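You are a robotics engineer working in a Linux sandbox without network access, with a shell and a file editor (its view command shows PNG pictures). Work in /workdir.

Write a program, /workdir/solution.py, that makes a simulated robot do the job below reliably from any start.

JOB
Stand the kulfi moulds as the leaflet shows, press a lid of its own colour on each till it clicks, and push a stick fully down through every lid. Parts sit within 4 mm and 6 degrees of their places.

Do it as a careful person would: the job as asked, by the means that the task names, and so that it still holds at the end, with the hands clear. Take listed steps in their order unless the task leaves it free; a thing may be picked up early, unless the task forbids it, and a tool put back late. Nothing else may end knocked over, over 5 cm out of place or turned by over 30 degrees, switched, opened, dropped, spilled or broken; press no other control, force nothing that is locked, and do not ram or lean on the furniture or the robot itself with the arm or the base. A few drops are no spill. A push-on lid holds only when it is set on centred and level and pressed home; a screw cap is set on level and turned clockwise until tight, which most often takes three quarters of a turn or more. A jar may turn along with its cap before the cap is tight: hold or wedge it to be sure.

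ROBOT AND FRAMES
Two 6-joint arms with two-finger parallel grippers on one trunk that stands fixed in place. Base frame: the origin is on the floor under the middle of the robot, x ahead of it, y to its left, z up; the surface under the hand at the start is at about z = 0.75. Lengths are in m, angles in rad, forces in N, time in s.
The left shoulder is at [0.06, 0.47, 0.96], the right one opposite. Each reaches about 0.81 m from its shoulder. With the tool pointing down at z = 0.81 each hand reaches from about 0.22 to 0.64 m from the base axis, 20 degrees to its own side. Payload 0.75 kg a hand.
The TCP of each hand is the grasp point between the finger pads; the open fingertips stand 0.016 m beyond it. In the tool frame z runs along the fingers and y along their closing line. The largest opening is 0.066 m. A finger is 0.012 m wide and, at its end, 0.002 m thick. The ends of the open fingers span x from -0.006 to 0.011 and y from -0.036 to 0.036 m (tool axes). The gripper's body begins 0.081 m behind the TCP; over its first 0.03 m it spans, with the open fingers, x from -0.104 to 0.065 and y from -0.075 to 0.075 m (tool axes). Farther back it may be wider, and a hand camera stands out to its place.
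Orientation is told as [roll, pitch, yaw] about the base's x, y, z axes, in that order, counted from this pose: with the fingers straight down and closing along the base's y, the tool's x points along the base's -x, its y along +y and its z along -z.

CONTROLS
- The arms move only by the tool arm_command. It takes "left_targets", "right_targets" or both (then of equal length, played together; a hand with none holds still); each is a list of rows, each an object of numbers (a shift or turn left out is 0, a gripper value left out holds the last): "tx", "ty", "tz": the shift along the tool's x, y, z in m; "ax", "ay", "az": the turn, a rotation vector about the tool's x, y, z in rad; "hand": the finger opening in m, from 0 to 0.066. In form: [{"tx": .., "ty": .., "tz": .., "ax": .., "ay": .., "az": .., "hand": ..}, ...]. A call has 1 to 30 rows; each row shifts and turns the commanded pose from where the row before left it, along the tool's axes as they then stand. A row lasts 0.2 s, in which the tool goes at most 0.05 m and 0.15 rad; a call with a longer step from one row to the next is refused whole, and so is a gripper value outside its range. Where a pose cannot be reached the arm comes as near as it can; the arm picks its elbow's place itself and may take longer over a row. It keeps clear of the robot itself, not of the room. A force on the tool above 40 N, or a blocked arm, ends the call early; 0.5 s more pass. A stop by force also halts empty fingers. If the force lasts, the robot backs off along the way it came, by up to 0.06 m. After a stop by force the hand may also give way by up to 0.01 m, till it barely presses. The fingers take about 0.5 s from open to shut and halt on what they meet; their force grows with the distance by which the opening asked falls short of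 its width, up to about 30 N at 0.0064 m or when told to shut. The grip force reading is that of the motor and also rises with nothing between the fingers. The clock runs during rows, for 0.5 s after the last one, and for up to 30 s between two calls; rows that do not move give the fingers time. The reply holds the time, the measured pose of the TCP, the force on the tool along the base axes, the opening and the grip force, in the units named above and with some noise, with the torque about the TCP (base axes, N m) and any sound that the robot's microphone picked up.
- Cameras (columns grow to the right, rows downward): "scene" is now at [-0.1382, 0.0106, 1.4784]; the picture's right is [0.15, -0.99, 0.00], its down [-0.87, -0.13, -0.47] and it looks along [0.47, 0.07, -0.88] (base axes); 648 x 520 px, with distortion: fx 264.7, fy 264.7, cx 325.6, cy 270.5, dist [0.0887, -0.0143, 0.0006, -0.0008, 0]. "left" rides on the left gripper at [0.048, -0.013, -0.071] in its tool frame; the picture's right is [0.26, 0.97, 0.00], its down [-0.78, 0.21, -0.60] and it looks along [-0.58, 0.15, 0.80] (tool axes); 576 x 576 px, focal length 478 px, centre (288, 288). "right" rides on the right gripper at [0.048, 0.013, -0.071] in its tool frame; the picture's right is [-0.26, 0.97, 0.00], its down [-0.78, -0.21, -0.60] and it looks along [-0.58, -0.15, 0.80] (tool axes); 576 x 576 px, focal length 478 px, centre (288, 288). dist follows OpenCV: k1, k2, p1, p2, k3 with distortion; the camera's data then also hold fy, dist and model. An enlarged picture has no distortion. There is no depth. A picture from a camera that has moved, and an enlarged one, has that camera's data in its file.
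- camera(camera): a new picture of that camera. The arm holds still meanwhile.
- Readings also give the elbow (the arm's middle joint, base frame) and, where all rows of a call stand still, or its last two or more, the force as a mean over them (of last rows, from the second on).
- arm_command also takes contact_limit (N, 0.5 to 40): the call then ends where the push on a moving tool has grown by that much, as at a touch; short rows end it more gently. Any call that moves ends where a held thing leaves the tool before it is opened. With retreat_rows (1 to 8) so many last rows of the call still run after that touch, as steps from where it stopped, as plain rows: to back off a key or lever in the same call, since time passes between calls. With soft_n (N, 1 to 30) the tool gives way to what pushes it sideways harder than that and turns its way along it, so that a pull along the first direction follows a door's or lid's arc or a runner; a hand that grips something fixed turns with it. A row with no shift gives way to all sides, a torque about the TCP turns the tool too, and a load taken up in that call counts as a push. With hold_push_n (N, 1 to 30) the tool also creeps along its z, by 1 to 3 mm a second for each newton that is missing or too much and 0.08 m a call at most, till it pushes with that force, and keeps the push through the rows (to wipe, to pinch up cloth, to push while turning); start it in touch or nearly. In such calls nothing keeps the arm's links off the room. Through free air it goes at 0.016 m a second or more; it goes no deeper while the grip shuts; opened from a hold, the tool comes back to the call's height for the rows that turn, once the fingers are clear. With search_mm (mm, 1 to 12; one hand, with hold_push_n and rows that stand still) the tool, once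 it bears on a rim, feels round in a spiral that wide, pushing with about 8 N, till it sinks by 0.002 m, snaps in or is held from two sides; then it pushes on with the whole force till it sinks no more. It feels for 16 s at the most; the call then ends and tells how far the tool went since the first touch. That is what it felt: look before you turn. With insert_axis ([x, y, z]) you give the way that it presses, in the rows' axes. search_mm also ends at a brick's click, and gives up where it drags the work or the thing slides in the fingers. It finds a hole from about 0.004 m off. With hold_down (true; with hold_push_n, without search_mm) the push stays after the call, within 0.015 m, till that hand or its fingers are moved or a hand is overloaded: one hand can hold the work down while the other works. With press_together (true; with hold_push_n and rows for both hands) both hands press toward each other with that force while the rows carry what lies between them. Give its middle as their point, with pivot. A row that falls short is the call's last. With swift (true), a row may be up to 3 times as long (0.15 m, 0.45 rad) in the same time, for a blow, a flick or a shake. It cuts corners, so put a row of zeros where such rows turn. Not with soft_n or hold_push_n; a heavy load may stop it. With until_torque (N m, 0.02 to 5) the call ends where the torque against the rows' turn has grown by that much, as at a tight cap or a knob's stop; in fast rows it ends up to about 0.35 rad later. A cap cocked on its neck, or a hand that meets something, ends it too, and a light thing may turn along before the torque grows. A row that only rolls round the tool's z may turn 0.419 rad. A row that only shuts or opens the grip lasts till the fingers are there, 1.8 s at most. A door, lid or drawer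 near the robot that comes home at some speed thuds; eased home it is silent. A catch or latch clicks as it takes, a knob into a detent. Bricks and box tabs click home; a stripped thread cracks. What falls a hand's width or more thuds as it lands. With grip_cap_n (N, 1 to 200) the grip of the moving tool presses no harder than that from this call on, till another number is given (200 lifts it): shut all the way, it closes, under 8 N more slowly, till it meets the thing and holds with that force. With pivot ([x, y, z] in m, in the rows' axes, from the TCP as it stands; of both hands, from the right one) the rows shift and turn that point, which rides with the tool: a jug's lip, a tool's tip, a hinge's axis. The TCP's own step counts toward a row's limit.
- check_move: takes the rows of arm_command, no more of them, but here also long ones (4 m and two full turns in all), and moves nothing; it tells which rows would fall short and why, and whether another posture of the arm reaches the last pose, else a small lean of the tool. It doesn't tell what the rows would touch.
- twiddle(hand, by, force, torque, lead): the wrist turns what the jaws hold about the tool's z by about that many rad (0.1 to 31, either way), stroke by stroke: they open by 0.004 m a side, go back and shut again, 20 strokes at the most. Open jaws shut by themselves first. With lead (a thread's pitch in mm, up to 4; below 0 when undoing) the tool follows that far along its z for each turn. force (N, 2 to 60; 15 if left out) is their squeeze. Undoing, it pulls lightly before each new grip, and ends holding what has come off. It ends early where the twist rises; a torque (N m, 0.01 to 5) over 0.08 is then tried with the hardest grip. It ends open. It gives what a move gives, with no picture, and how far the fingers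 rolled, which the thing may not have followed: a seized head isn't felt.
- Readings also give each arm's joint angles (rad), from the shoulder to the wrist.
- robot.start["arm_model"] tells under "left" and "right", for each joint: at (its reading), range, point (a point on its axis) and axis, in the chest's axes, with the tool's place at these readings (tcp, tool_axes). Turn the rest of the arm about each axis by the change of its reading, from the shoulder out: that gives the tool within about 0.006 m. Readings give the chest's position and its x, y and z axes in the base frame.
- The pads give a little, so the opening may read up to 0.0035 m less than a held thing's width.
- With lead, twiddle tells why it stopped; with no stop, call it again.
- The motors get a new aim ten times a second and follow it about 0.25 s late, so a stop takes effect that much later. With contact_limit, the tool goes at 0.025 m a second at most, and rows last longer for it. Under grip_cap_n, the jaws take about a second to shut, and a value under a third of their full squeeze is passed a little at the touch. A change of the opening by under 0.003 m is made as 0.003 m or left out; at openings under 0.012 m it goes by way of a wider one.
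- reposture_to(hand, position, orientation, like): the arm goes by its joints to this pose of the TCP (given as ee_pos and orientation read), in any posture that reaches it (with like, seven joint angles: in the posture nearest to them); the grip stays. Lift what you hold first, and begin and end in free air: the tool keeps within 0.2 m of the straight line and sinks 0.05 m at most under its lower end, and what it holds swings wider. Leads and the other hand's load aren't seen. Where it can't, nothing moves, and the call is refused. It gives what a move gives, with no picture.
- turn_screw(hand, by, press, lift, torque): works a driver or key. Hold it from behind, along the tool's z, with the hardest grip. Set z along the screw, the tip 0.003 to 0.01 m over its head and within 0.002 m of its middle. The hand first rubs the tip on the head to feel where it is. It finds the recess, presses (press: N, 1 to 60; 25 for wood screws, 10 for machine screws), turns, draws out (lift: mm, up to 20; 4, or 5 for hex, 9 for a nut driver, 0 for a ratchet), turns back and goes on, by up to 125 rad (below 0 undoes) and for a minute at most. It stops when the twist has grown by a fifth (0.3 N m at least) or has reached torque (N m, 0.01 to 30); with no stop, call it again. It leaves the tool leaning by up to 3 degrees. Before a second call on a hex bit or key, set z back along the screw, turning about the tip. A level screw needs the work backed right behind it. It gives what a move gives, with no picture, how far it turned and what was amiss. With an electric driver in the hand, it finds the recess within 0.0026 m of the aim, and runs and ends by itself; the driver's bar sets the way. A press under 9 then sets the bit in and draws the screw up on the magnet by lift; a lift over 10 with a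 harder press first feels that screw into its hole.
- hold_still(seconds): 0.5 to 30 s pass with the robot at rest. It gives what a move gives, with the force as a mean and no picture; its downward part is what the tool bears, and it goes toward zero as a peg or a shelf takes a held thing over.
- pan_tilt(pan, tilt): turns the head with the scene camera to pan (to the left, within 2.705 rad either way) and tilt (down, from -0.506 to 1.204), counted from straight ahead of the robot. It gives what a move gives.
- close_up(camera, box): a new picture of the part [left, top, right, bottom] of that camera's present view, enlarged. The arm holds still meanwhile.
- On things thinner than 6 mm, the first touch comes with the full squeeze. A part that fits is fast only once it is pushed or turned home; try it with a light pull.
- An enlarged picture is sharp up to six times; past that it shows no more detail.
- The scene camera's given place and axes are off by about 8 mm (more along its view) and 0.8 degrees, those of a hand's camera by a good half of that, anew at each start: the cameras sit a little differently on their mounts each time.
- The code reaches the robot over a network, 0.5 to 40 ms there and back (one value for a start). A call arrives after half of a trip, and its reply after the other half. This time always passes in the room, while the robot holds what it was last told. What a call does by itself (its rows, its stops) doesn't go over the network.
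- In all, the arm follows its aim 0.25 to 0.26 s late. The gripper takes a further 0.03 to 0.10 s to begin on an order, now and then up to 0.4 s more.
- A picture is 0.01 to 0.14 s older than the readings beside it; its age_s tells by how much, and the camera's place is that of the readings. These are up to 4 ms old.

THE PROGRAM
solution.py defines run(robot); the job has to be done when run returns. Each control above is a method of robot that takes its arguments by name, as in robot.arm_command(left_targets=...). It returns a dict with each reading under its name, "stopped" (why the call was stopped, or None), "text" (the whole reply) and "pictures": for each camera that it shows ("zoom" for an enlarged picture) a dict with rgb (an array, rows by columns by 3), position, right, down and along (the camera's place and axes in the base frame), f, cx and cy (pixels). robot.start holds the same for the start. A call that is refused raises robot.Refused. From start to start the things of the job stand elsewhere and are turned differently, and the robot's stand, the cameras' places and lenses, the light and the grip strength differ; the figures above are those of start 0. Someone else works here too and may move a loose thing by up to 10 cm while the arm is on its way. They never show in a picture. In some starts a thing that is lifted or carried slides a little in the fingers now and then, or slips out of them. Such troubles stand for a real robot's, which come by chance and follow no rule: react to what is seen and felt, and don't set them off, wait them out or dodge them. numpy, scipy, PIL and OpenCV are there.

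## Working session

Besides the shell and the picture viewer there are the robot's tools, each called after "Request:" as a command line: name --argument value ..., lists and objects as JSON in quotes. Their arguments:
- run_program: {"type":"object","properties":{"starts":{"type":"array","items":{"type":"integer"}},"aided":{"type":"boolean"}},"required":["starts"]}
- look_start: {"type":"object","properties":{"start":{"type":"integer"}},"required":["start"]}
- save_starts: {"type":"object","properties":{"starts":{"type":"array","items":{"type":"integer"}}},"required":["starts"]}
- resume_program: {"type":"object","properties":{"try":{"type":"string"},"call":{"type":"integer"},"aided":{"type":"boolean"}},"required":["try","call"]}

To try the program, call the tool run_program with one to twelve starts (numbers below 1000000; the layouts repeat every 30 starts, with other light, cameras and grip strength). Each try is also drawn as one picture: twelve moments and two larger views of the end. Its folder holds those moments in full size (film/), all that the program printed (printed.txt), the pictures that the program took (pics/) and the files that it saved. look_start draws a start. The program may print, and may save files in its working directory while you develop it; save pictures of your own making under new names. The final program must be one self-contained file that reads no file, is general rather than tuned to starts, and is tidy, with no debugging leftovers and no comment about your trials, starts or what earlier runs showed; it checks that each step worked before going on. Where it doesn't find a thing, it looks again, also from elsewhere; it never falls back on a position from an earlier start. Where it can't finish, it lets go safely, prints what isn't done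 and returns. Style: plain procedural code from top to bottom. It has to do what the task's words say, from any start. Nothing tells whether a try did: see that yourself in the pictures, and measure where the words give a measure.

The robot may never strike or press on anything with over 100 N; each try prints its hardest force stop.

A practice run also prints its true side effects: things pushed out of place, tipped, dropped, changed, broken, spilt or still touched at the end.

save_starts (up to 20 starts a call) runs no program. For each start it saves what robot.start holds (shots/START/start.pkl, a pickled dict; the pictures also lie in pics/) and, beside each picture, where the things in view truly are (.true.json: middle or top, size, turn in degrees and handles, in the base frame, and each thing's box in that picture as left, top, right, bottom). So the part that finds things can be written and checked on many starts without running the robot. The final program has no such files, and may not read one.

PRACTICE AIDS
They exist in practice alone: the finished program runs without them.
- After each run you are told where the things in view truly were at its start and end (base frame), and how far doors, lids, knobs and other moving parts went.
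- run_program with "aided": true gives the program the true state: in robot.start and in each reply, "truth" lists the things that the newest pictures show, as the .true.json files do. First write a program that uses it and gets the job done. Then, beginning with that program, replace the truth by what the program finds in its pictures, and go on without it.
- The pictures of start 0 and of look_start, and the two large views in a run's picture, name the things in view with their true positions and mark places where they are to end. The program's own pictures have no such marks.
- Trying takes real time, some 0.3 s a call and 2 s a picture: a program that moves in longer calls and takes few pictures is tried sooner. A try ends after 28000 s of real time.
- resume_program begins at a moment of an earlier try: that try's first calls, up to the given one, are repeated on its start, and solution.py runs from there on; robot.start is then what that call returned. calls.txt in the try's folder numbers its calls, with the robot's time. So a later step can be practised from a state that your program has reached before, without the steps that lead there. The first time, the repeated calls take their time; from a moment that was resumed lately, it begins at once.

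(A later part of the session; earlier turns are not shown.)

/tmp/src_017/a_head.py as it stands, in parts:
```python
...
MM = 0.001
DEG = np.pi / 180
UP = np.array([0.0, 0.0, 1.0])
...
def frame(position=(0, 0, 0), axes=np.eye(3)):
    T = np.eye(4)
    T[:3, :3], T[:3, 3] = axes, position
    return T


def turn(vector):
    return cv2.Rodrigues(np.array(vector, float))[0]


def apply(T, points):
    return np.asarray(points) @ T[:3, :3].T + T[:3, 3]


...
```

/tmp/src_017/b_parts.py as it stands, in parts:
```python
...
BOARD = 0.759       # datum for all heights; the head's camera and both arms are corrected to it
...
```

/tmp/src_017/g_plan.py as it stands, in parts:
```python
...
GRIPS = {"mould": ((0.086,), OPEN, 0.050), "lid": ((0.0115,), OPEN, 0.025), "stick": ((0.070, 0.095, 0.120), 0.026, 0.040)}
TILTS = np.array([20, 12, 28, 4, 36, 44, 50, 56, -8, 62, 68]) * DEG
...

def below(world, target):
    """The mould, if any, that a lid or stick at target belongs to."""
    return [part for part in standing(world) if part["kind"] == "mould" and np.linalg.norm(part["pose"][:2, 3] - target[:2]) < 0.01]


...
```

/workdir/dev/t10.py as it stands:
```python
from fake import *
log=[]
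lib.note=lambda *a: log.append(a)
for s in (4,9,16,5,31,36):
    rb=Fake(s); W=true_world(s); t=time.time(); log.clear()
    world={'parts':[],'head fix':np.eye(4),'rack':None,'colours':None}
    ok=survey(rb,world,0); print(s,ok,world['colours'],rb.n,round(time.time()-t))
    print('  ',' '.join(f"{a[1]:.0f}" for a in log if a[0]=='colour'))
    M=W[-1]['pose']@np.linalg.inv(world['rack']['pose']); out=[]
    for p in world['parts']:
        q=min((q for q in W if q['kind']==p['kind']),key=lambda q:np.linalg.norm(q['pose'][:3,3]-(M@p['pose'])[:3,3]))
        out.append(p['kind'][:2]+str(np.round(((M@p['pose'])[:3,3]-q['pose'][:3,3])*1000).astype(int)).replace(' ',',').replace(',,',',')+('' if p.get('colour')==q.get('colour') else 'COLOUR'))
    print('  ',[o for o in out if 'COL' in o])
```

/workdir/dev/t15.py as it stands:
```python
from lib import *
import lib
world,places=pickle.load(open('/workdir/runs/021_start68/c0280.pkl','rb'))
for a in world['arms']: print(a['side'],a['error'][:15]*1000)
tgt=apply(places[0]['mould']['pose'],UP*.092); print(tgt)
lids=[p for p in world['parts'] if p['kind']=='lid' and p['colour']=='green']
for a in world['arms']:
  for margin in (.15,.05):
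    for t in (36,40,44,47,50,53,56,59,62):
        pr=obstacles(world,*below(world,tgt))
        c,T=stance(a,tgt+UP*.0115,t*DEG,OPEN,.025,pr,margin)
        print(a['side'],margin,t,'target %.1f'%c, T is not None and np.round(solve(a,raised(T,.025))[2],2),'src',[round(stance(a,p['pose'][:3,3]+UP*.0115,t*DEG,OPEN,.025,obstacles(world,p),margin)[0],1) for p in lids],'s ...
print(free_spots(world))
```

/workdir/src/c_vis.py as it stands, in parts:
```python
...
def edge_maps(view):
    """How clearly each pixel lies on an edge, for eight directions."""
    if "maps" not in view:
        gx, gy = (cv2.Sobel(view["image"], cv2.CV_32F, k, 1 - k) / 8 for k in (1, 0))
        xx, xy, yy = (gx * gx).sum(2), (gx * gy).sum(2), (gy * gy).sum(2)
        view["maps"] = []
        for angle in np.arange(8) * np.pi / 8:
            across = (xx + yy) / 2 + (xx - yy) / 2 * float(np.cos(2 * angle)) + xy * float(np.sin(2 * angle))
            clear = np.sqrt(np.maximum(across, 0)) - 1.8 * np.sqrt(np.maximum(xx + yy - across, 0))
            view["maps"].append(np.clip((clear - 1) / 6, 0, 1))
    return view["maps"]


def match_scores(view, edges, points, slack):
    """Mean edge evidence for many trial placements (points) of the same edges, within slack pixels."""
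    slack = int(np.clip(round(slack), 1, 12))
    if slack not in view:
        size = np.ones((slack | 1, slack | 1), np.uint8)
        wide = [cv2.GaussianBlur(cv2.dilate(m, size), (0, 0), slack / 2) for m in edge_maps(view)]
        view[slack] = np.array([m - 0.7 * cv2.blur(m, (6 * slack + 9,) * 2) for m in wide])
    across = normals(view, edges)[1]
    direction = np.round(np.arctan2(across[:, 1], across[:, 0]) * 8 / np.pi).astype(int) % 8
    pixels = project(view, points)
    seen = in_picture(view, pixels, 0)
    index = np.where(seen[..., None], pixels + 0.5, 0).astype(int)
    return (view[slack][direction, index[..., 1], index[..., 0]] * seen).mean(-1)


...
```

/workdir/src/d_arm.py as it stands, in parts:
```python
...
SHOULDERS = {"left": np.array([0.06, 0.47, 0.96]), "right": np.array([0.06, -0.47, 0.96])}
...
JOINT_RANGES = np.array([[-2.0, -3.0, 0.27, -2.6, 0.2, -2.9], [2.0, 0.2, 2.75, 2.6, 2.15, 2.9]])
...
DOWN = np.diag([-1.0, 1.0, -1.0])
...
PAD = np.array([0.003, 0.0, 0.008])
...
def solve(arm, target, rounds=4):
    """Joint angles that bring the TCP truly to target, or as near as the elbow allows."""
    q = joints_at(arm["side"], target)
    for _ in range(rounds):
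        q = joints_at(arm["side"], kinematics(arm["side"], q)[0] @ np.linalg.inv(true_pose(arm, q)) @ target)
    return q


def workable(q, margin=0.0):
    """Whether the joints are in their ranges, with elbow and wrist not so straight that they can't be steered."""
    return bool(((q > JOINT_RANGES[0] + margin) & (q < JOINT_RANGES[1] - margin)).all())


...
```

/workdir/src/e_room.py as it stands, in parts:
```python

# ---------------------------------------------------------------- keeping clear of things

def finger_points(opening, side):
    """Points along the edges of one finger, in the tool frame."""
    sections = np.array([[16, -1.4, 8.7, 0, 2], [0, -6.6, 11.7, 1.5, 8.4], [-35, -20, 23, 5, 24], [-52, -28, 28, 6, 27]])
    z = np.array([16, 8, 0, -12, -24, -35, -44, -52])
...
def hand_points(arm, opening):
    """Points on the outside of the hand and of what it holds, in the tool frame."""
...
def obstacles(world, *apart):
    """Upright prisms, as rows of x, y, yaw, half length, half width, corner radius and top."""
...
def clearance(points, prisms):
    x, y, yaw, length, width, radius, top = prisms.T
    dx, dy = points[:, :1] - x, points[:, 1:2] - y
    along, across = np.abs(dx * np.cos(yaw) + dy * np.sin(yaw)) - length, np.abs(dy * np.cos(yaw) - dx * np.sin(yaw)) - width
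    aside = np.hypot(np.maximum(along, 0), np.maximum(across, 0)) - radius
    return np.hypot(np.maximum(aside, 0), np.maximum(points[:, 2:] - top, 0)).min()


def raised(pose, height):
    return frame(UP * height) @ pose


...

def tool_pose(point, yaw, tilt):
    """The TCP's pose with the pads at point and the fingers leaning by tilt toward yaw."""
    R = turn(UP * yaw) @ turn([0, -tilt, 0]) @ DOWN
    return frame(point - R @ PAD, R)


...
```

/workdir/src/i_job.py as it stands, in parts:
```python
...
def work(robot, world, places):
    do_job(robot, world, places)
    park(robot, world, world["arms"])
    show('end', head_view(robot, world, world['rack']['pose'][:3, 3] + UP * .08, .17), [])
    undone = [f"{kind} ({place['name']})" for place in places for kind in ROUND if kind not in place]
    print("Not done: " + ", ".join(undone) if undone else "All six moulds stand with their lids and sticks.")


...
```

View /workdir/start0/pics/000_scene.png

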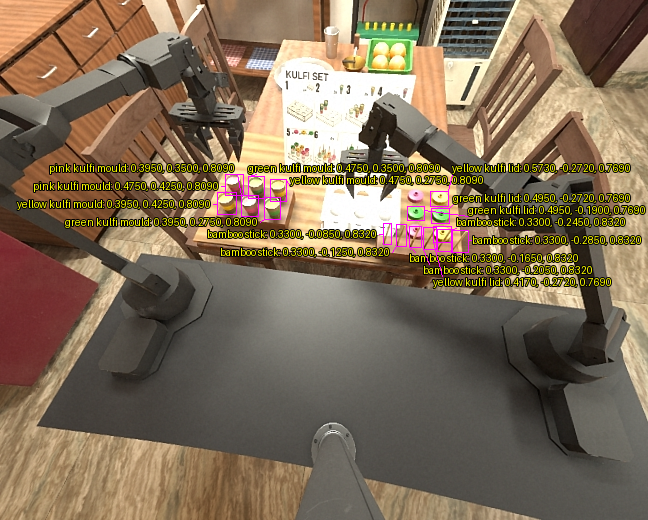

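```bash
cd /workdir && ls runs/021_start52/pics/*.png | sed 's/.*\///' | awk -F_ '$1>=295 && $1<=330' | tr '\n' ' '; grep -n "^\[\(2[6-9][0-9]\|30[0-5]\)\]" runs/021_start52/log.txt | cut -c1-200 | head -60; cat dev/mont.py
```

```text
295_scene.png 296_zoom.png 297_zoom.png 298_zoom.png 299_zoom.png 300_zoom.png 301_zoom.png 302_zoom.png 303_zoom.png 304_zoom.png 306_scene.png 307_zoom.png 308_zoom.png 309_zoom.png 310_zoom.png 311_zoom.png 312_zoom.png 313_zoom.png 314_zoom.png 315_zoom.png 316_zoom.png 318_scene.png 319_zoom.png 320_zoom.png 321_zoom.png 322_zoom.png 323_zoom.png 324_zoom.png 325_zoom.png 326_zoom.png 327_zoom.png 329_scene.png 330_zoom.png 334:[260] confirm rack [613.5 -46.9 759.1] 0.6895 0.9986 [-0.9 -1.8 0.0 -0.0 0.0 1.3]
335:[261] confirm mould block [583.5 305.1 758.9] 0.9623 1 [-1.0 -1.7 -0.0 -0.0 0.1 0.5]
336:[262] confirm stick block [ 482.0 -230.5 759.0] 0.7732 1 [-0.7 -1.7 0.0 -0.1 -0.0 0.8]
337:[263] confirm leaflet [877.2 50.2 759.0] 0.8089 0.9615 [-1.3 -1.8 0.0 -0.0 -0.0 0.4]
338:[263] confirm stick [ 480.3 -132.2 765.0] 0.9342 0.6726 [-0.0 0.1 -0.0 -0.0 -0.0 -0.0]
339:[263] confirm stick [ 480.5 -172.1 765.0] 0.5789 0.6726 [ 0.0 -0.1 -0.0 0.1 -0.0 0.0]
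340:[263] confirm stick [ 480.5 -212.0 765.0] 0.8026 0.6726 [-0.1 -0.1 -0.0 -0.0 0.0 -0.0]
341:[263] confirm stick [ 480.7 -252.3 765.0] 0.7632 0.6726 [-0.1 0.0 -0.0 0.0 -0.0 0.0]
342:[263] confirm stick [ 481.2 -292.2 765.0] 0.7895 0.6726 [-0.2 0.1 -0.0 -0.1 -0.0 -0.0]
343:[264] confirm stick [ 481.0 -332.4 765.0] 0.5789 0.6726 [-0.2 0.0 -0.0 -0.1 0.0 -0.0]
344:[265] confirm lid [ 724.0 -234.2 759.0] 0.9 1 [-0.6 -1.6 -0.0 0.1 0.1 -0.0]
345:[265] confirm lid [ 646.4 -234.5 759.0] 0.937 0.9769 [-0.8 -1.8 -0.0 0.1 0.1 -0.0]
346:[265] confirm lid [ 646.8 -316.5 759.0] 0.9603 0.9692 [-0.8 -1.8 -0.0 0.1 0.1 -0.0]
347:[265] confirm lid [ 724.8 -316.0 759.0] 0.9077 1 [-1.0 -1.7 -0.0 0.1 0.1 0.0]
348:[265] confirm lid [ 568.9 -316.9 759.0] 0.8864 0.6769 [-0.8 -1.7 -0.0 0.1 0.1 -0.0]
349:[265] confirm lid [ 568.5 -235.0 759.0] 0.8617 0.7231 [-0.9 -1.8 -0.0 0.1 0.1 -0.0]
350:[265] scan mould [54.0 50.1 50.0 42.1 40.8 38.3 38.2 37.4]
351:[266] confirm mould [677.5 497.5 759.0] 0.2484 1 [-7.6 -4.1 -0.0 0.0 -0.0 0.0]
352:[267] confirm mould [ 842.5 -532.5 759.0] 0.354 1 [-0.7 -0.3 -0.0 -0.0 0.0 0.0]
353:[267] confirm mould [ 617.5 -202.5 759.0] 0.4286 0.9565 [ 5.1 -2.8 0.0 0.0 0.0 -0.0]
354:[267] confirm mould [ 622.5 -277.5 759.0] 0.3097 0.9627 [ 0.6 0.1 -0.0 0.0 0.0 -0.0]
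355:[267] confirm mould [ 557.5 -277.5 759.0] 0.2837 0.8758 [-3.1 -0.3 -0.0 0.0 -0.0 0.0]
356:[267] confirm mould [722.5 532.5 759.0] 0.3478 1 [ 7.5 3.3 0.0 0.0 0.0 -0.0]
357:[267] confirm mould [542.9 228.2 758.9] 0.07627 0.7329 [ 0.2 0.2 0.0 -0.0 0.0 -0.0]
358:[267] confirm mould [542.5 303.2 758.9] 0.05932 0.7329 [-0.7 -0.4 -0.0 0.0 -0.1 -0.0]
359:[267] confirm mould [542.1 378.2 758.9] 0.05932 0.7329 [ 0.1 -0.3 -0.0 0.0 0.0 -0.0]
360:[267] confirm mould [622.9 228.6 758.9] 0.04237 0.7329 [ 0.1 0.2 0.0 -0.0 0.0 0.0]
361:[267] confirm mould [622.5 303.6 758.9] 0.04237 0.7329 [-0.3 -0.3 -0.0 0.0 -0.0 -0.0]
362:[267] confirm mould [622.1 378.6 758.9] 0.04237 0.7329 [-0.0 -0.1 -0.0 0.0 -0.0 -0.0]
363:[267] confirm mould [ 574.5 -127.2 762.1] 0.2818 0.6832 [-6.2 0.6 -0.1 -0.1 -0.5 0.0]
364:[267] SURVEY False [1, 0, 0]
365:[271] confirm rack [612.6 -48.8 759.1] 0.7141 0.9972 [ 2.3 3.7 0.0 0.0 -0.0 -1.1]
366:[272] confirm mould block [582.5 303.4 758.9] 0.9906 1 [ 2.7 3.9 0.0 0.0 0.0 -0.7]
367:[273] confirm stick block [ 481.3 -232.2 759.0] 0.7772 1 [ 1.9 3.4 0.0 -0.0 -0.0 -0.1]
368:[274] confirm leaflet [875.9 48.4 759.1] 0.6872 0.9701 [ 3.5 3.5 0.0 -0.0 0.0 -1.6]
369:[274] confirm stick [ 482.2 -128.7 765.0] 0.9474 0.6726 [-0.1 0.2 -0.0 0.3 -0.1 0.0]
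370:[274] confirm stick [ 482.4 -168.8 765.0] 0.4737 0.6726 [-0.0 0.1 -0.0 0.1 -0.0 0.0]
371:[274] confirm stick [ 482.3 -208.7 765.0] 0.8289 0.6726 [ 0.0 0.1 -0.0 -0.1 0.0 -0.0]
372:[274] confirm stick [ 482.6 -248.9 765.1] 0.6842 0.6726 [ 0.1 0.1 -0.0 -0.0 0.0 -0.0]
373:[274] confirm stick [ 483.0 -288.8 765.1] 0.8158 0.6726 [-0.1 -0.1 -0.0 -0.1 0.0 -0.0]
374:[274] confirm stick [ 482.7 -329.0 765.1] 0.6842 0.6726 [-0.1 -0.1 0.0 -0.0 0.0 -0.0]
375:[275] confirm lid [ 723.4 -235.8 759.0] 0.8846 1 [2.3 3.3 0.0 0.0 0.1 0.0]
376:[275] confirm lid [ 645.5 -236.3 759.0] 0.9134 0.9769 [ 2.3 3.3 0.0 -0.0 0.2 0.0]
377:[275] confirm lid [ 646.0 -318.3 759.0] 0.8976 0.9769 [1.9 3.3 0.0 0.0 0.2 0.0]
378:[275] confirm lid [ 723.8 -317.7 759.0] 0.9154 1 [2.3 3.2 0.0 0.0 0.1 0.0]
379:[275] confirm lid [ 568.1 -318.6 759.0] 0.8878 0.7923 [ 2.0 3.2 0.0 -0.0 0.1 0.0]
380:[275] confirm lid [ 567.6 -236.7 759.0] 0.8675 0.6385 [ 2.1 3.3 0.0 -0.0 0.1 0.0]
381:[275] scan mould [56.2 50.9 47.1 46.5 43.6 40.5 39.6 38.8]
382:[275] confirm mould [ 552.5 -207.5 759.0] 0.3465 0.795 [ 3.6 -0.4 0.0 0.0 0.0 -0.0]
383:[276] confirm mould [ 612.5 -387.5 759.0] 0.2895 0.9441 [-3.3 1.8 -0.0 0.0 -0.0 0.0]
384:[277] confirm mould [ 257.5 -157.5 759.0] 0.2174 1 [-0.8 -1.9 -0.0 0.0 -0.0 0.0]
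385:[278] confirm mould [ 262.5 -397.5 759.0] 0.2795 1 [ 6.8 2.5 0.0 -0.0 0.0 0.0]
386:[279] confirm mould [ 777.5 -492.5 759.0] 0.354 1 [-1.2 -0.2 -0.0 -0.0 0.0 -0.0]
387:[279] confirm mould [782.5 167.5 759.0] 0.4348 1 [-3.8 -2.4 -0.0 0.0 -0.0 0.0]
388:[279] confirm mould [545.6 232.1 758.9] 0.0678 0.7329 [-0.5 -0.2 -0.0 0.0 -0.0 -0.0]
389:[279] confirm mould [545.2 307.1 758.9] 0.05085 0.7329 [-0.7 -0.5 -0.0 0.0 -0.1 -0.0]
390:[279] confirm mould [544.8 382.1 758.9] 0.05932 0.7329 [-0.2 0.1 -0.0 -0.0 -0.0 0.0]
391:[279] confirm mould [625.6 232.5 758.9] 0.02542 0.7329 [ 0.0 0.2 0.0 -0.0 0.0 0.0]
392:[279] confirm mould [625.2 307.5 758.9] 0.0339 0.7329 [-0.3 0.1 -0.0 -0.0 -0.0 0.0]
393:[279] confirm mould [624.8 382.5 758.9] 0.05085 0.7329 [ 0.4 0.0 0.0 -0.0 0.0 0.0]
import sys,cv2,numpy as np
out=sys.argv[1]; cols=int(sys.argv[2]); sc=float(sys.argv[3])
ims=[cv2.imread(f) for f in sys.argv[4:]]
ims=[cv2.resize(i,None,fx=sc,fy=sc,interpolation=cv2.INTER_AREA if sc<1 else cv2.INTER_CUBIC) for i in ims]
h=max(i.shape[0] for i in ims); w=max(i.shape[1] for i in ims)
rows=(len(ims)+cols-1)//cols
M=np.zeros((rows*h,cols*w,3),np.uint8)
for k,i in enumerate(ims):
    M[k//cols*h:k//cols*h+i.shape[0],k%cols*w:k%cols*w+i.shape[1]]=i
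    cv2.putText(M,sys.argv[4+k].split('/')[-1][:-4],(k%cols*w+3,k//cols*h+14),0,0.45,(0,255,255),1)
cv2.imwrite(out,M)
```

```bash
cd /workdir && P=runs/021_start52/pics; python3 dev/mont.py pics/m1.png 2 1 $P/296_zoom.png $P/297_zoom.png $P/299_zoom.png $P/300_zoom.png; grep -n "LOST\|PLAN\|STEP" runs/021_start52/log.txt | cut -c1-200 | head -30
```

```text
50:[14] PLAN mould green left 50 11.06 [-0.7 -0.7 1.3 1.1 1.0 -2.0] False
53:[17] PLAN mould green left 50 11.72 [-0.8 -0.7 1.3 1.1 1.0 -2.0] False
79:[39] STEP mould far left 0 True
81:[39] PLAN mould green left 36 5.182 [-0.1 -0.4 0.7 -0.6 1.3 1.7] False
107:[61] STEP mould near left 0 True
109:[61] PLAN mould yellow left 20 15.28 [-0.4 -0.6 0.9 0.0 0.9 -0.0] [480.0 80.0 759.0]
133:[80] PLAN mould yellow right 50 7.261 [ 0.8 -0.4 0.8 0.9 0.7 -1.2] False
136:[84] PLAN mould yellow right 50 7.261 [ 0.8 -0.4 0.8 0.9 0.7 -1.2] False
162:[113] STEP mould far middle 0 True
164:[113] PLAN mould yellow left 20 9.454 [-0.1 -0.9 1.5 -0.3 0.7 0.8] [480.0 40.0 759.0]
188:[135] PLAN mould yellow right 28 1.076 [ 0.9 -0.5 0.8 0.0 0.8 0.0] False
214:[161] STEP mould near middle 0 True
216:[161] PLAN mould pink left 20 9.53 [-0.2 -0.7 1.2 0.0 0.8 -0.0] [480.0 80.0 759.0]
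240:[183] PLAN mould pink right 36 1.549 [ 0.9 -0.5 0.8 0.1 0.6 -0.0] False
266:[206] STEP mould far right 0 True
268:[206] PLAN mould pink left 20 8.563 [-0.4 -0.9 1.5 0.1 0.6 -0.0] [480.0  0.0 759.0]
292:[226] PLAN mould pink right 20 0.1603 [ 0.8 -0.6 0.8 0.1 0.9 0.0] False
300:[241] STEP mould near right 0 False
301:[241] LOST 0
404:[279] STEP mould near right 1 False
506:[313] STEP mould near right 2 False
607:[346] STEP mould near right 3 False
702:[379] STEP mould near right 0 False
797:[412] STEP mould near right 1 False
892:[446] STEP mould near right 2 False
987:[479] STEP mould near right 3 False
1082:[512] PLAN lid green right 20 20.33 [ 0.2 -0.5 1.0 0.2 0.7 -0.4] [485.0  0.0 759.0]
1126:[552] STEP lid far left 0 False
1244:[601] PLAN lid green left 50 11.85 [-1.1 -0.4 0.9 1.2 0.8 -1.8] False
```

View /workdir/pics/m1.png

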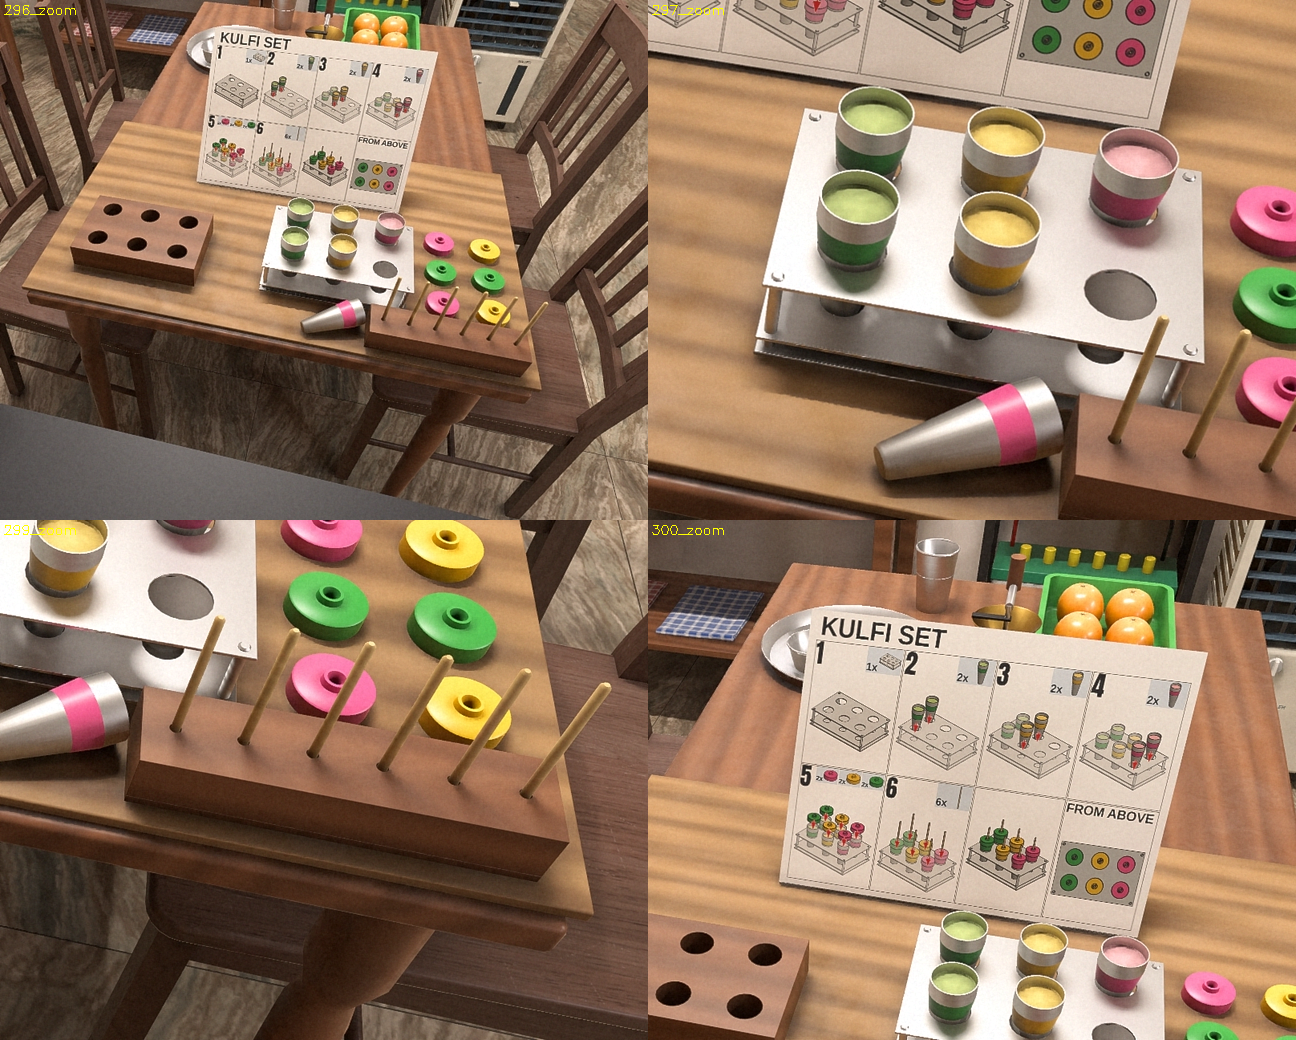

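```bash
cd /workdir && cp -r src /tmp/src_021 && python3 - <<'E'
import re
def sub(f,a,b):
    s=open(f).read(); assert s.count(a)==1,(f,a,s.count(a)); open(f,'w').write(s.replace(a,b))
sub('src/c_vis.py','''    """How clearly each pixel lies on an edge, for eight directions."""''','''    """How clearly each pixel lies on an edge, in per cent, for eight directions."""''')
sub('src/c_vis.py','''view["maps"].append(np.clip((clear - 1) / 6, 0, 1))''','''view["maps"].append(np.clip((clear - 1) * 100 / 6, 0, 100).astype(np.uint8))''')
sub('src/c_vis.py','''        wide = [cv2.GaussianBlur(cv2.dilate(m, size), (0, 0), slack / 2) for m in edge_maps(view)]
        view[slack] = np.array([m - 0.7 * cv2.blur(m, (6 * slack + 9,) * 2) for m in wide])''','''        wide = [cv2.GaussianBlur(cv2.dilate(m, size).astype(np.float32), (0, 0), slack / 2) for m in edge_maps(view)]
        view[slack] = np.array([np.rint(m - 0.7 * cv2.blur(m, (6 * slack + 9,) * 2)).astype(np.int8) for m in wide])''')
sub('src/c_vis.py','''index[..., 0]] * seen).mean(-1)''','''index[..., 0]] * seen).mean(-1) / 100''')
E
cat >> dev/t10.py <<'E'
import resource; print('maxrss MB',resource.getrusage(resource.RUSAGE_SELF).ru_maxrss/1024)
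E
cd dev && time python3 t10.py && time python3 t15.py
```

```text
4 True ['green', 'green', 'yellow', 'yellow', 'pink', 'pink'] 10 21
   -9 100 93 40 -4 38 95 -7 38 40 83 -6 111 111 39 38 -11 -11
   []
9 True ['green', 'green', 'yellow', 'yellow', 'pink', 'pink'] 9 20
   113 112 -14 41 40 -15 99 -10 39 41 92 -5 114 114 40 40 -13 -13
   []
16 True ['green', 'green', 'yellow', 'yellow', 'pink', 'pink'] 9 18
   111 -14 113 42 39 -6 95 -7 39 40 83 -4 114 114 41 41 -11 -11
   []
5 True ['green', 'green', 'yellow', 'yellow', 'pink', 'pink'] 10 19
   117 -16 115 42 -17 39 95 -9 39 40 88 -7 117 116 40 40 -14 -14
   []
31 True ['green', 'green', 'yellow', 'yellow', 'pink', 'pink'] 9 19
   118 118 -16 42 39 -15 96 -9 40 41 88 -6 116 115 41 41 -13 -13
   []
36 True ['green', 'green', 'yellow', 'yellow', 'pink', 'pink'] 9 20
   102 104 40 -13 37 -12 96 -9 37 39 82 -7 110 109 37 37 -11 -11
   []
maxrss MB 253.02734375
left [  9.3759   1.1632  -5.1806 -22.1706  -7.091  -45.6798   2.6682  -0.1881  -0.526    0.2637  -3.3686   1.5446   7.2156   2.4121   9.0619]
right [-17.9265   0.5105  -8.0515  84.1018 -17.1936   9.6811   3.8468  -6.2291   0.286    0.4449  -0.6473  -0.6755   2.119    3.7738   8.3168]
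[ 0.6581 -0.023   0.854 ]
left 0.15 36 target inf False src [inf, inf] spots [np.float64(0.8), np.float64(0.6), np.float64(1.0), np.float64(1.8), np.float64(1.6), inf]
left 0.15 40 target inf False src [inf, inf] spots [np.float64(1.3), np.float64(0.9), np.float64(1.6), np.float64(2.0), np.float64(0.6), inf]
left 0.15 44 target inf False src [inf, inf] spots [np.float64(1.7), np.float64(1.3), np.float64(1.9), np.float64(2.4), np.float64(1.6), inf]
left 0.15 47 target inf False src [inf, inf] spots [np.float64(2.0), np.float64(1.7), np.float64(2.2), np.float64(2.7), np.float64(1.3), inf]
left 0.15 50 target inf False src [inf, inf] spots [np.float64(2.3), np.float64(2.0), np.float64(2.4), np.float64(3.0), np.float64(1.5), inf]
left 0.15 53 target inf False src [inf, inf] spots [np.float64(3.9), np.float64(3.6), np.float64(4.0), np.float64(4.2), np.float64(3.3), inf]
left 0.15 56 target inf False src [inf, inf] spots [np.float64(7.7), np.float64(7.5), np.float64(7.9), np.float64(7.9), np.float64(7.5), inf]
left 0.15 59 target inf False src [inf, inf] spots [inf, inf, inf, inf, inf, inf]
left 0.15 62 target inf False src [inf, inf] spots [inf, inf, inf, inf, inf, inf]
left 0.05 36 target inf False src [inf, inf] spots [np.float64(0.8), np.float64(0.6), np.float64(1.0), np.float64(1.8), np.float64(1.6), inf]
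left 0.05 40 target inf False src [inf, inf] spots [np.float64(1.3), np.float64(0.9), np.float64(1.6), np.float64(2.0), np.float64(0.6), inf]
left 0.05 44 target inf False src [inf, inf] spots [np.float64(1.7), np.float64(1.3), np.float64(1.9), np.float64(2.4), np.float64(1.6), inf]
left 0.05 47 target inf False src [inf, inf] spots [np.float64(2.0), np.float64(1.7), np.float64(2.2), np.float64(2.7), np.float64(1.3), inf]
left 0.05 50 target inf False src [inf, inf] spots [np.float64(2.3), np.float64(2.0), np.float64(2.4), np.float64(3.0), np.float64(1.5), inf]
left 0.05 53 target inf False src [inf, inf] spots [np.float64(3.9), np.float64(3.6), np.float64(4.0), np.float64(4.2), np.float64(3.3), inf]
left 0.05 56 target inf False src [inf, inf] spots [np.float64(7.7), np.float64(7.5), np.float64(7.9), np.float64(7.9), np.float64(7.5), inf]
left 0.05 59 target inf False src [inf, inf] spots [inf, inf, inf, inf, inf, inf]
left 0.05 62 target inf False src [inf, inf] spots [inf, inf, inf, inf, inf, inf]
right 0.15 36 target inf False src [np.float64(7.9), np.float64(6.2)] spots [np.float64(0.9), np.float64(1.1), np.float64(0.3), inf, np.float64(1.5), inf]
right 0.15 40 target inf False src [inf, np.float64(8.7)] spots [np.float64(1.2), np.float64(1.5), np.float64(1.0), inf, np.float64(1.8), inf]
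right 0.15 44 target inf False src [inf, np.float64(8.6)] spots [np.float64(1.7), np.float64(2.0), np.float64(1.3), np.float64(13.0), np.float64(2.2), inf]
right 0.15 47 target inf False src [inf, np.float64(8.6)] spots [np.float64(2.0), np.float64(2.2), np.float64(1.6), np.float64(8.9), np.float64(2.5), inf]
right 0.15 50 target inf False src [inf, np.float64(8.7)] spots [np.float64(2.3), np.float64(2.5), np.float64(2.0), np.float64(6.8), np.float64(2.7), inf]
right 0.15 53 target 12.1 0.52 src [inf, np.float64(8.8)] spots [np.float64(3.9), np.float64(4.1), np.float64(3.8), np.float64(5.8), np.float64(4.2), inf]
right 0.15 56 target inf False src [inf, np.float64(9.0)] spots [np.float64(7.9), np.float64(7.9), np.float64(7.7), np.float64(7.6), np.float64(8.1), inf]
right 0.15 59 target inf False src [inf, inf] spots [inf, inf, inf, inf, inf, inf]
right 0.15 62 target inf False src [inf, inf] spots [inf, inf, inf, inf, inf, inf]
right 0.05 36 target inf False src [np.float64(7.9), np.float64(4.5)] spots [np.float64(0.9), np.float64(1.1), np.float64(0.3), inf, np.float64(1.5), inf]
right 0.05 40 target inf False src [np.float64(14.9), np.float64(8.4)] spots [np.float64(1.2), np.float64(1.5), np.float64(1.0), inf, np.float64(1.8), inf]
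right 0.05 44 target inf False src [np.float64(15.0), np.float64(8.6)] spots [np.float64(1.7), np.float64(2.0), np.float64(1.3), np.float64(13.0), np.float64(2.2), inf]
right 0.05 47 target inf False src [inf, np.float64(8.6)] spots [np.float64(2.0), np.float64(2.2), np.float64(1.6), np.float64(8.9), np.float64(2.5), inf]
right 0.05 50 target 13.5 0.41 src [inf, np.float64(8.7)] spots [np.float64(2.3), np.float64(2.5), np.float64(2.0), np.float64(6.8), np.float64(2.7), inf]
right 0.05 53 target 12.1 0.52 src [inf, np.float64(8.8)] spots [np.float64(3.9), np.float64(4.1), np.float64(3.8), np.float64(5.8), np.float64(4.2), inf]
right 0.05 56 target inf False src [inf, np.float64(9.0)] spots [np.float64(7.9), np.float64(7.9), np.float64(7.7), np.float64(7.6), np.float64(8.1), inf]
right 0.05 59 target inf False src [inf, inf] spots [inf, inf, inf, inf, inf, inf]
right 0.05 62 target inf False src [inf, inf] spots [inf, inf, inf, inf, inf, inf]
[array([0.485, 0.   , 0.759]), array([ 0.49 , -0.04 ,  0.759]), array([0.49 , 0.04 , 0.759]), array([0.515, 0.07 , 0.759]), array([ 0.49 , -0.08 ,  0.759]), array([0.55 , 0.08 , 0.759])]
real	1m58.150s
user	1m58.061s
sys	0m0.581s

real	0m3.194s
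user	0m3.343s
sys	0m0.044s
```

```bash
cd /workdir && for r in 017_start40 021_start47 021_start49 021_start52; do echo == $r; n=$(grep -n "LOST" runs/$r/log.txt | head -1 | cut -d: -f1); sed -n "$((n-12)),$((n+1))p" runs/$r/log.txt | cut -c1-150; done; sed -n 230,245p runs/021_start52/calls.txt | cut -c1-220
```

```text
== 017_start40
[182] look l 607 0.6672 [ 0.0 2.0 0.8 -2.3 2.9 -7.9] [0.2 0.1 0.3]
[182] refit mould 127 0.9606 [-2.2 -0.1 -0.3 4.5 -9.4 -0.0] [0.1 0.1 0.2]
[182] sits [-2.2 -0.1 -0.3] 0.5969
[182] TRUTH pink kulfi mould est-true [ 6.5 4.5 -0.3] base None tilt 0 est tilt 0.5969 [0.759, 0.859]
[182] PLAN mould pink right 44 2.673 False
[185] look r 185 0.6595 [ 2.1 1.2 0.1 -4.2 -1.9 8.6] [0.2 0.2 0.2]
[185] refit mould 103 0.7184 [-0.1 0.1 -0.1 -0.8 2.6 0.0] [0.2 0.2 0.1]
[187] look r 122 0.6475 [0.1 0.1 0.2 0.9 3.3 3.4] [0.2 0.1 0.1]
[187] refit mould 94 0.6596 [ 0.0 0.0 -0.0 1.4 -0.1 -0.0] [0.1 0.1 0.1]
[188] settle True 1 [-0.3 -0.7 -1.4]
[188] pre-close [-0.3 -0.7 -1.4]
[190]   >> stopped in row 7 (right hand): the held thing left the tool; the commanded pose is now the measured one ['stopped in row 7 (right hand): th
[190] LOST 0
[190] STEP mould far right 0 False
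== 021_start47
[132] lower [ 0.6 -0.5 2.2]
[136] look l 535 0.6355 [ -1.8  0.7 -0.5  2.4 -10.1  3.7] [0.1 0.1 0.2]
[136] refit mould 142 0.9014 [-0.0 -0.1 -0.1 0.5 -3.6 0.0] [0.1 0.1 0.2]
[136] sits [-0.0 -0.1 -0.1] 0.2056
[136] TRUTH yellow kulfi mould est-true [ 0.8 -0.6 -0.1] base None tilt 0 est tilt 0.2056 [0.759, 0.859]
[136] PLAN mould yellow right 20 0.02493 [ 0.9 -0.6 1.0 -0.0 0.9 -0.0] False
[139] look r 304 0.8158 [ -1.3  1.2 -0.1  0.6 -0.4 -11.9] [0.2 0.1 0.2]
[139] refit mould 139 0.9712 [-0.0 -0.0 -0.0 3.3 -2.1 0.0] [0.1 0.1 0.2]
[141] look r 249 0.8394 [-0.3 0.1 -0.3 -1.1 -0.3 -0.6] [0.1 0.1 0.1]
[141] refit mould 127 0.9685 [-0.0 -0.0 0.0 0.5 -0.7 -0.0] [0.1 0.1 0.1]
[143] settle True 2 [ 0.0 -0.7 0.4]
[145]   >> stopped in row 7 (right hand): the held thing left the tool; the commanded pose is now the measured one ['stopped in row 7 (right hand): th
[145] LOST 0
[145] STEP mould near middle 0 False
== 021_start49
[66] refit mould 104 0.9712 [-0.2 0.1 0.2 8.4 0.9 0.0] [0.1 0.1 0.2]
[66] sits [-0.2 0.1 0.2] 0.4853
[66] TRUTH green kulfi mould est-true [-2.3 -4.2 0.2] base None tilt 0 est tilt 0.4853 [0.762, 0.862]
[66] STEP mould near left 0 True
[66] CHECKPOINT t=0 wall=1807 cpu=150
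[66] PLAN mould yellow left 20 12.1 [-0.3 -0.8 1.3 -0.0 0.8 0.0] [425.0 120.0 759.0]
[68] look l 127 0.9685 [ 0.5 0.1 -0.1 2.7 2.2 4.4] [0.2 0.2 0.2]
[68] refit mould 112 0.9732 [ 0.0 -0.0 -0.0 -0.5 -0.5 -0.0] [0.1 0.1 0.2]
[70] look l 120 0.975 [0.2 0.2 0.0 0.8 0.3 4.4] [0.1 0.1 0.1]
[70] refit mould 109 0.9817 [ 0.0 -0.0 0.0 -0.6 -0.7 0.0] [0.1 0.1 0.1]
[71] settle True 1 [-0.1 -0.6 -0.2]
[73]   >> stopped in row 7 (left hand): the held thing left the tool; the commanded pose is now the measured one ['stopped in row 7 (left hand): the h
[73] LOST 0
[73] STEP mould far middle 0 False
== 021_start52
[226] refit mould 130 0.9846 [-0.1 -0.1 -0.1 -1.0 -3.9 0.0] [0.1 0.1 0.2]
[226] sits [-0.1 -0.1 -0.1] 0.2303
[226] TRUTH pink kulfi mould est-true [ 1.2 4.9 -0.1] base None tilt 0 est tilt 0.2303 [0.759, 0.859]
[226] PLAN mould pink right 20 0.1603 [ 0.8 -0.6 0.8 0.1 0.9 0.0] False
[229] look r 349 0.6609 [-0.3 -0.3 0.1 4.0 -4.9 9.9] [0.1 0.1 0.2]
[229] refit mould 138 0.9203 [ 0.0 0.1 -0.0 -0.6 0.7 0.0] [0.1 0.1 0.2]
[231] look r 288 0.6944 [0.0 0.0 0.2 0.5 0.3 0.2] [0.1 0.1 0.1]
[231] refit mould 126 0.9683 [-0.0 -0.0 0.0 -0.2 -0.7 0.0] [0.1 0.1 0.1]
[237] settle True 6 [-0.3 0.8 0.2]
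[240] held True 103 0.9806 [-0.1 0.2 -0.4 -0.8 1.5 -0.2] [0.1 0.1 0.1]
[241]   >> stopped in row 6 (right hand): the held thing left the tool; the commanded pose is now the measured one ['stopped in row 6 (right hand): th
[241] STEP mould near right 0 False
[241] LOST 0
[247] confirm rack [612.9 -47.4 759.1] 0.703 0.8454 [ 0.5  0.5  0.0  0.0  0.0 -10.3]
230 433.4 s arm_command
231 434.3 s camera
232 435.6 s arm_command
233 436.6 s arm_command
234 437.5 s arm_command
235 438.5 s arm_command
236 439.4 s arm_command
237 440.4 s arm_command
238 441.7 s arm_command
239 443.9 s arm_command
240 444.1 s camera
241 446.8 s arm_command
242 448.1 s arm_command
243 453.9 s arm_command
244 455.1 s pan_tilt
245 455.4 s camera
```

```bash
cd /workdir && grep -B9 "STICK" runs/021_start*/log.txt runs/020*/log.txt runs/019*/log.txt | cut -c1-190 | head -60; grep -c "STEP stick" runs/*/log.txt | grep -v ":0"
```

```text
runs/021_start53/log.txt-[490] lower [-0.2 0.5 -0.5]
runs/021_start53/log.txt-[491] lower [0.3 1.3 1.9]
runs/021_start53/log.txt-[494] settle True 1 [ 0.0 0.8 -1.5]
runs/021_start53/log.txt-[496] press 5 [-1.2 -0.1 -1.9 -4.8 5.1 1.3]
runs/021_start53/log.txt-[497] press 9 [-2.1 -1.3 -2.1 -6.3 14.9 -2.9]
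runs/021_start53/log.txt-[501] look r 77 0.8571 [ 0.3  0.6 -1.5  2.5 -11.7  5.8] [0.8 0.4 0.5]
runs/021_start53/log.txt-[501] refit stick 38 1 [ -2.6 -1.3  2.0 -15.2 11.3 -0.0] [1.4 0.7 1.0]
runs/021_start53/log.txt-[501] sits [-2.6 -1.3 2.0] 1.086
runs/021_start53/log.txt-[501] TRUTH bamboo stick est-true [ 4.6 10.2 2.5] base None tilt 1 est tilt 1.086 [0.782, 0.917]
runs/021_start53/log.txt:[501] STICK True
runs/017_start38/log.txt:30
runs/017_start39/log.txt:36
runs/017_start40/log.txt:31
runs/017_start42/log.txt:9
runs/017_start43/log.txt:7
runs/021_start53/log.txt:1grep: runs/019*/log.txt: No such file or directory
```

```bash
cd /workdir && cat > dev/ed.py <<'E'
def sub(f,a,b):
    f='/workdir/src/'+f; s=open(f).read(); assert s.count(a)==1,(f,a,s.count(a)); open(f,'w').write(s.replace(a,b))
def cut(f,a,b,new):
    """replace from the start of a up to (not including) b; b None = end of file"""
    f='/workdir/src/'+f; s=open(f).read(); assert s.count(a)==1,(f,a,s.count(a)); i=s.index(a); j=len(s) if b is None else s.index(b,i+1); open(f,'w').write(s[:i]+new+s[j:])
E
cd dev && python3 - <<'E'
from ed import *
cut('e_room.py','def tool_pose(',None,'''def tool_pose(point, yaw, tilt, axes=np.eye(3)):
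    """The TCP's pose with the pads at point and the fingers leaning by tilt toward yaw, counted in those axes."""
    R = axes @ turn(UP * yaw) @ turn([0, -tilt, 0]) @ DOWN
    return frame(point - R @ PAD, R)


def upright(pose):
    return pose[2, 2] > 0.8


def strain(q):
    """How ill a posture suits fine work."""
    slack = np.minimum(q - JOINT_RANGES[0], JOINT_RANGES[1] - q)
    return ((max(0, 0.75 - q[2]) / 0.16) ** 2 + (max(0, 0.6 - q[4]) / 0.2) ** 2 + 0.6 * q[3] ** 2
            + np.sum((np.maximum(0, 0.18 - slack) / 0.04) ** 2))


def stance(arm, place, height, tilt, opening, rise, prisms, margin=1):
    """The cost and pose of the best way to hold a part that is at place, and to move straight up from there by rise.

    The pads are at that height of the part, and the fingers lean from its axis by tilt.
    """
    points, point, best = hand_points(arm, opening), apply(place, UP * height), (np.inf, None)
    ahead = point - SHOULDERS[arm["side"]] if upright(place) else -np.sign(tilt) * UP
    across = np.cross(place[:3, 2], ahead)
    across /= np.linalg.norm(across)
    for swivel in SWIVELS:
        pose = tool_pose(point, swivel, tilt, np.c_[np.cross(across, place[:3, 2]), across, place[:3, 2]])
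        outside = apply(pose, points)
        room = min(clearance(outside, prisms), outside[points[:, 2] < -0.06, 2].min() - BOARD)
        cost = swivel ** 2 + (max(0, 0.02 - room) / 0.005) ** 2
        if room < 0.002 + 0.004 * margin or outside[:, 2].min() < BOARD - MM or cost > best[0]:
            continue
        for level in (rise, 0):
            q = solve(arm, raised(pose, level), 1)
            cost += strain(q) if workable(q, 0.05 * margin) else np.inf
            if cost > best[0]:
                break
        if cost < best[0]:
            best = (cost, pose)
    return best
''')
sub('e_room.py','''# ---------------------------------------------------------------- keeping clear of things
''','''# ---------------------------------------------------------------- keeping clear of things

SWIVELS = np.array(sorted([-7, 7, *range(-120, 121, 15)], key=abs)) * DEG

''')
cut('g_plan.py','TILTS = ','def below(','''TILTS = np.array([20, 12, 28, 4, 36, 41, 45, 48, 51, 53, 55, -8, 58, 62, 68]) * DEG
# A lying mould is gripped at these heights and tilts to stand it up, or at any of the others to move it first.
LYING_HEIGHTS = (0.086, 0.072, 0.058, 0.044)
RIGHTING_TILTS = np.array([45, 52, 60, 68, 76, 84]) * DEG
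SHIFTING_TILTS = np.array([80, -80, 95, -95, 65, -65, 110, -110, 125, -125]) * DEG
DETOUR = 8      # the cost of setting a part down on the way, to take it anew


def plan(world, arm, part, source, target, rise):
    """The cheapest way for the arm to take the part from the pose source and set it at target, from rise above."""
    heights, opening, lift = GRIPS[part["kind"]]
    tilts, prisms, best = TILTS, obstacles(world, part, *below(world, target)), {"cost": np.inf}
    if not upright(source):
        heights, tilts = LYING_HEIGHTS, RIGHTING_TILTS if upright(target) else SHIFTING_TILTS
    for height in heights:
        for tilt in tilts:
            cost = ((tilt - tilts[0]) / (16 * DEG)) ** 2 * upright(target) + abs(height - heights[0]) / 0.02
            if cost < best["cost"]:
                there, put = stance(arm, target, height, tilt, opening, rise, prisms)
                cost += there
            if cost < best["cost"]:
                here, take = stance(arm, source, height, tilt, opening, lift, prisms)
                if cost + here < best["cost"]:
                    best = {"cost": cost + here, "arm": arm, "part": part, "height": height, "take": take, "put": put, "via": None}
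    return best


''')
sub('g_plan.py','np.linalg.norm(part["pose"][:2, 3] - target[:2]) < 0.01]','np.linalg.norm(part["pose"][:2, 3] - target[:2, 3]) < 0.01]')
E
sed -n 1,200p ../src/g_plan.py | tail -45
```

```text
                there, put = stance(arm, target, height, tilt, opening, rise, prisms)
                cost += there
            if cost < best["cost"]:
                here, take = stance(arm, source, height, tilt, opening, lift, prisms)
                if cost + here < best["cost"]:
                    best = {"cost": cost + here, "arm": arm, "part": part, "height": height, "take": take, "put": put, "via": None}
    return best


def below(world, target):
    """The mould, if any, that a lid or stick at target belongs to."""
    return [part for part in standing(world) if part["kind"] == "mould" and np.linalg.norm(part["pose"][:2, 3] - target[:2, 3]) < 0.01]


def free_spots(world):
    """Free places among the things on the board, those first that suit both arms."""
    corners = [apply(part["pose"], np.multiply(BOXES[part["kind"]], (a, b, 0)))[:2]
               for part in world["parts"] if part["kind"] in BOXES for a in (-1, 1) for b in (-1, 1)]
    hull, prisms, spots = cv2.convexHull(np.float32(corners)), obstacles(world), []
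    rated = []
    for spot in (np.array([x, y, BOARD]) for x in np.arange(0.25, 0.65, 0.005) for y in np.arange(-0.2, 0.21, 0.01)):
        inside = cv2.pointPolygonTest(hull, spot[:2].tolist(), True)
        if inside > 0.003 and clearance(spot[None], prisms) > 0.047:
            rated.append((max(np.linalg.norm(spot - s) for s in SHOULDERS.values()) - 1.5 * min(inside, 0.03), spot))
    for _, spot in sorted(rated, key=lambda item: item[0]):
        if len(spots) < 6 and all(np.linalg.norm(spot - other) > 0.035 for other in spots):
            spots.append(spot)
    return spots


def choose(world, parts, target, rise):
    """The best way to bring one of the parts to target, directly or by way of a free spot."""
    def best_of(part, source, target, rise):
        return min((plan(world, arm, part, source, target, rise) for arm in world["arms"]), key=lambda way: way["cost"])

    best = min((best_of(part, part["pose"][:3, 3], target, rise) for part in parts), key=lambda way: way["cost"])
    if best["cost"] > 1.5 * DETOUR and parts[0]["kind"] != "stick":
        for spot in free_spots(world):
            rest = best_of(parts[0], spot, target, rise)["cost"] + DETOUR
            for part in parts:
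                if rest < best["cost"] and not part.get("relayed"):
                    way = best_of(part, part["pose"][:3, 3], spot, 0.02)
                    if way["cost"] + rest < best["cost"]:
                        best = dict(way, cost=way["cost"] + rest, via=spot)
    return best
```

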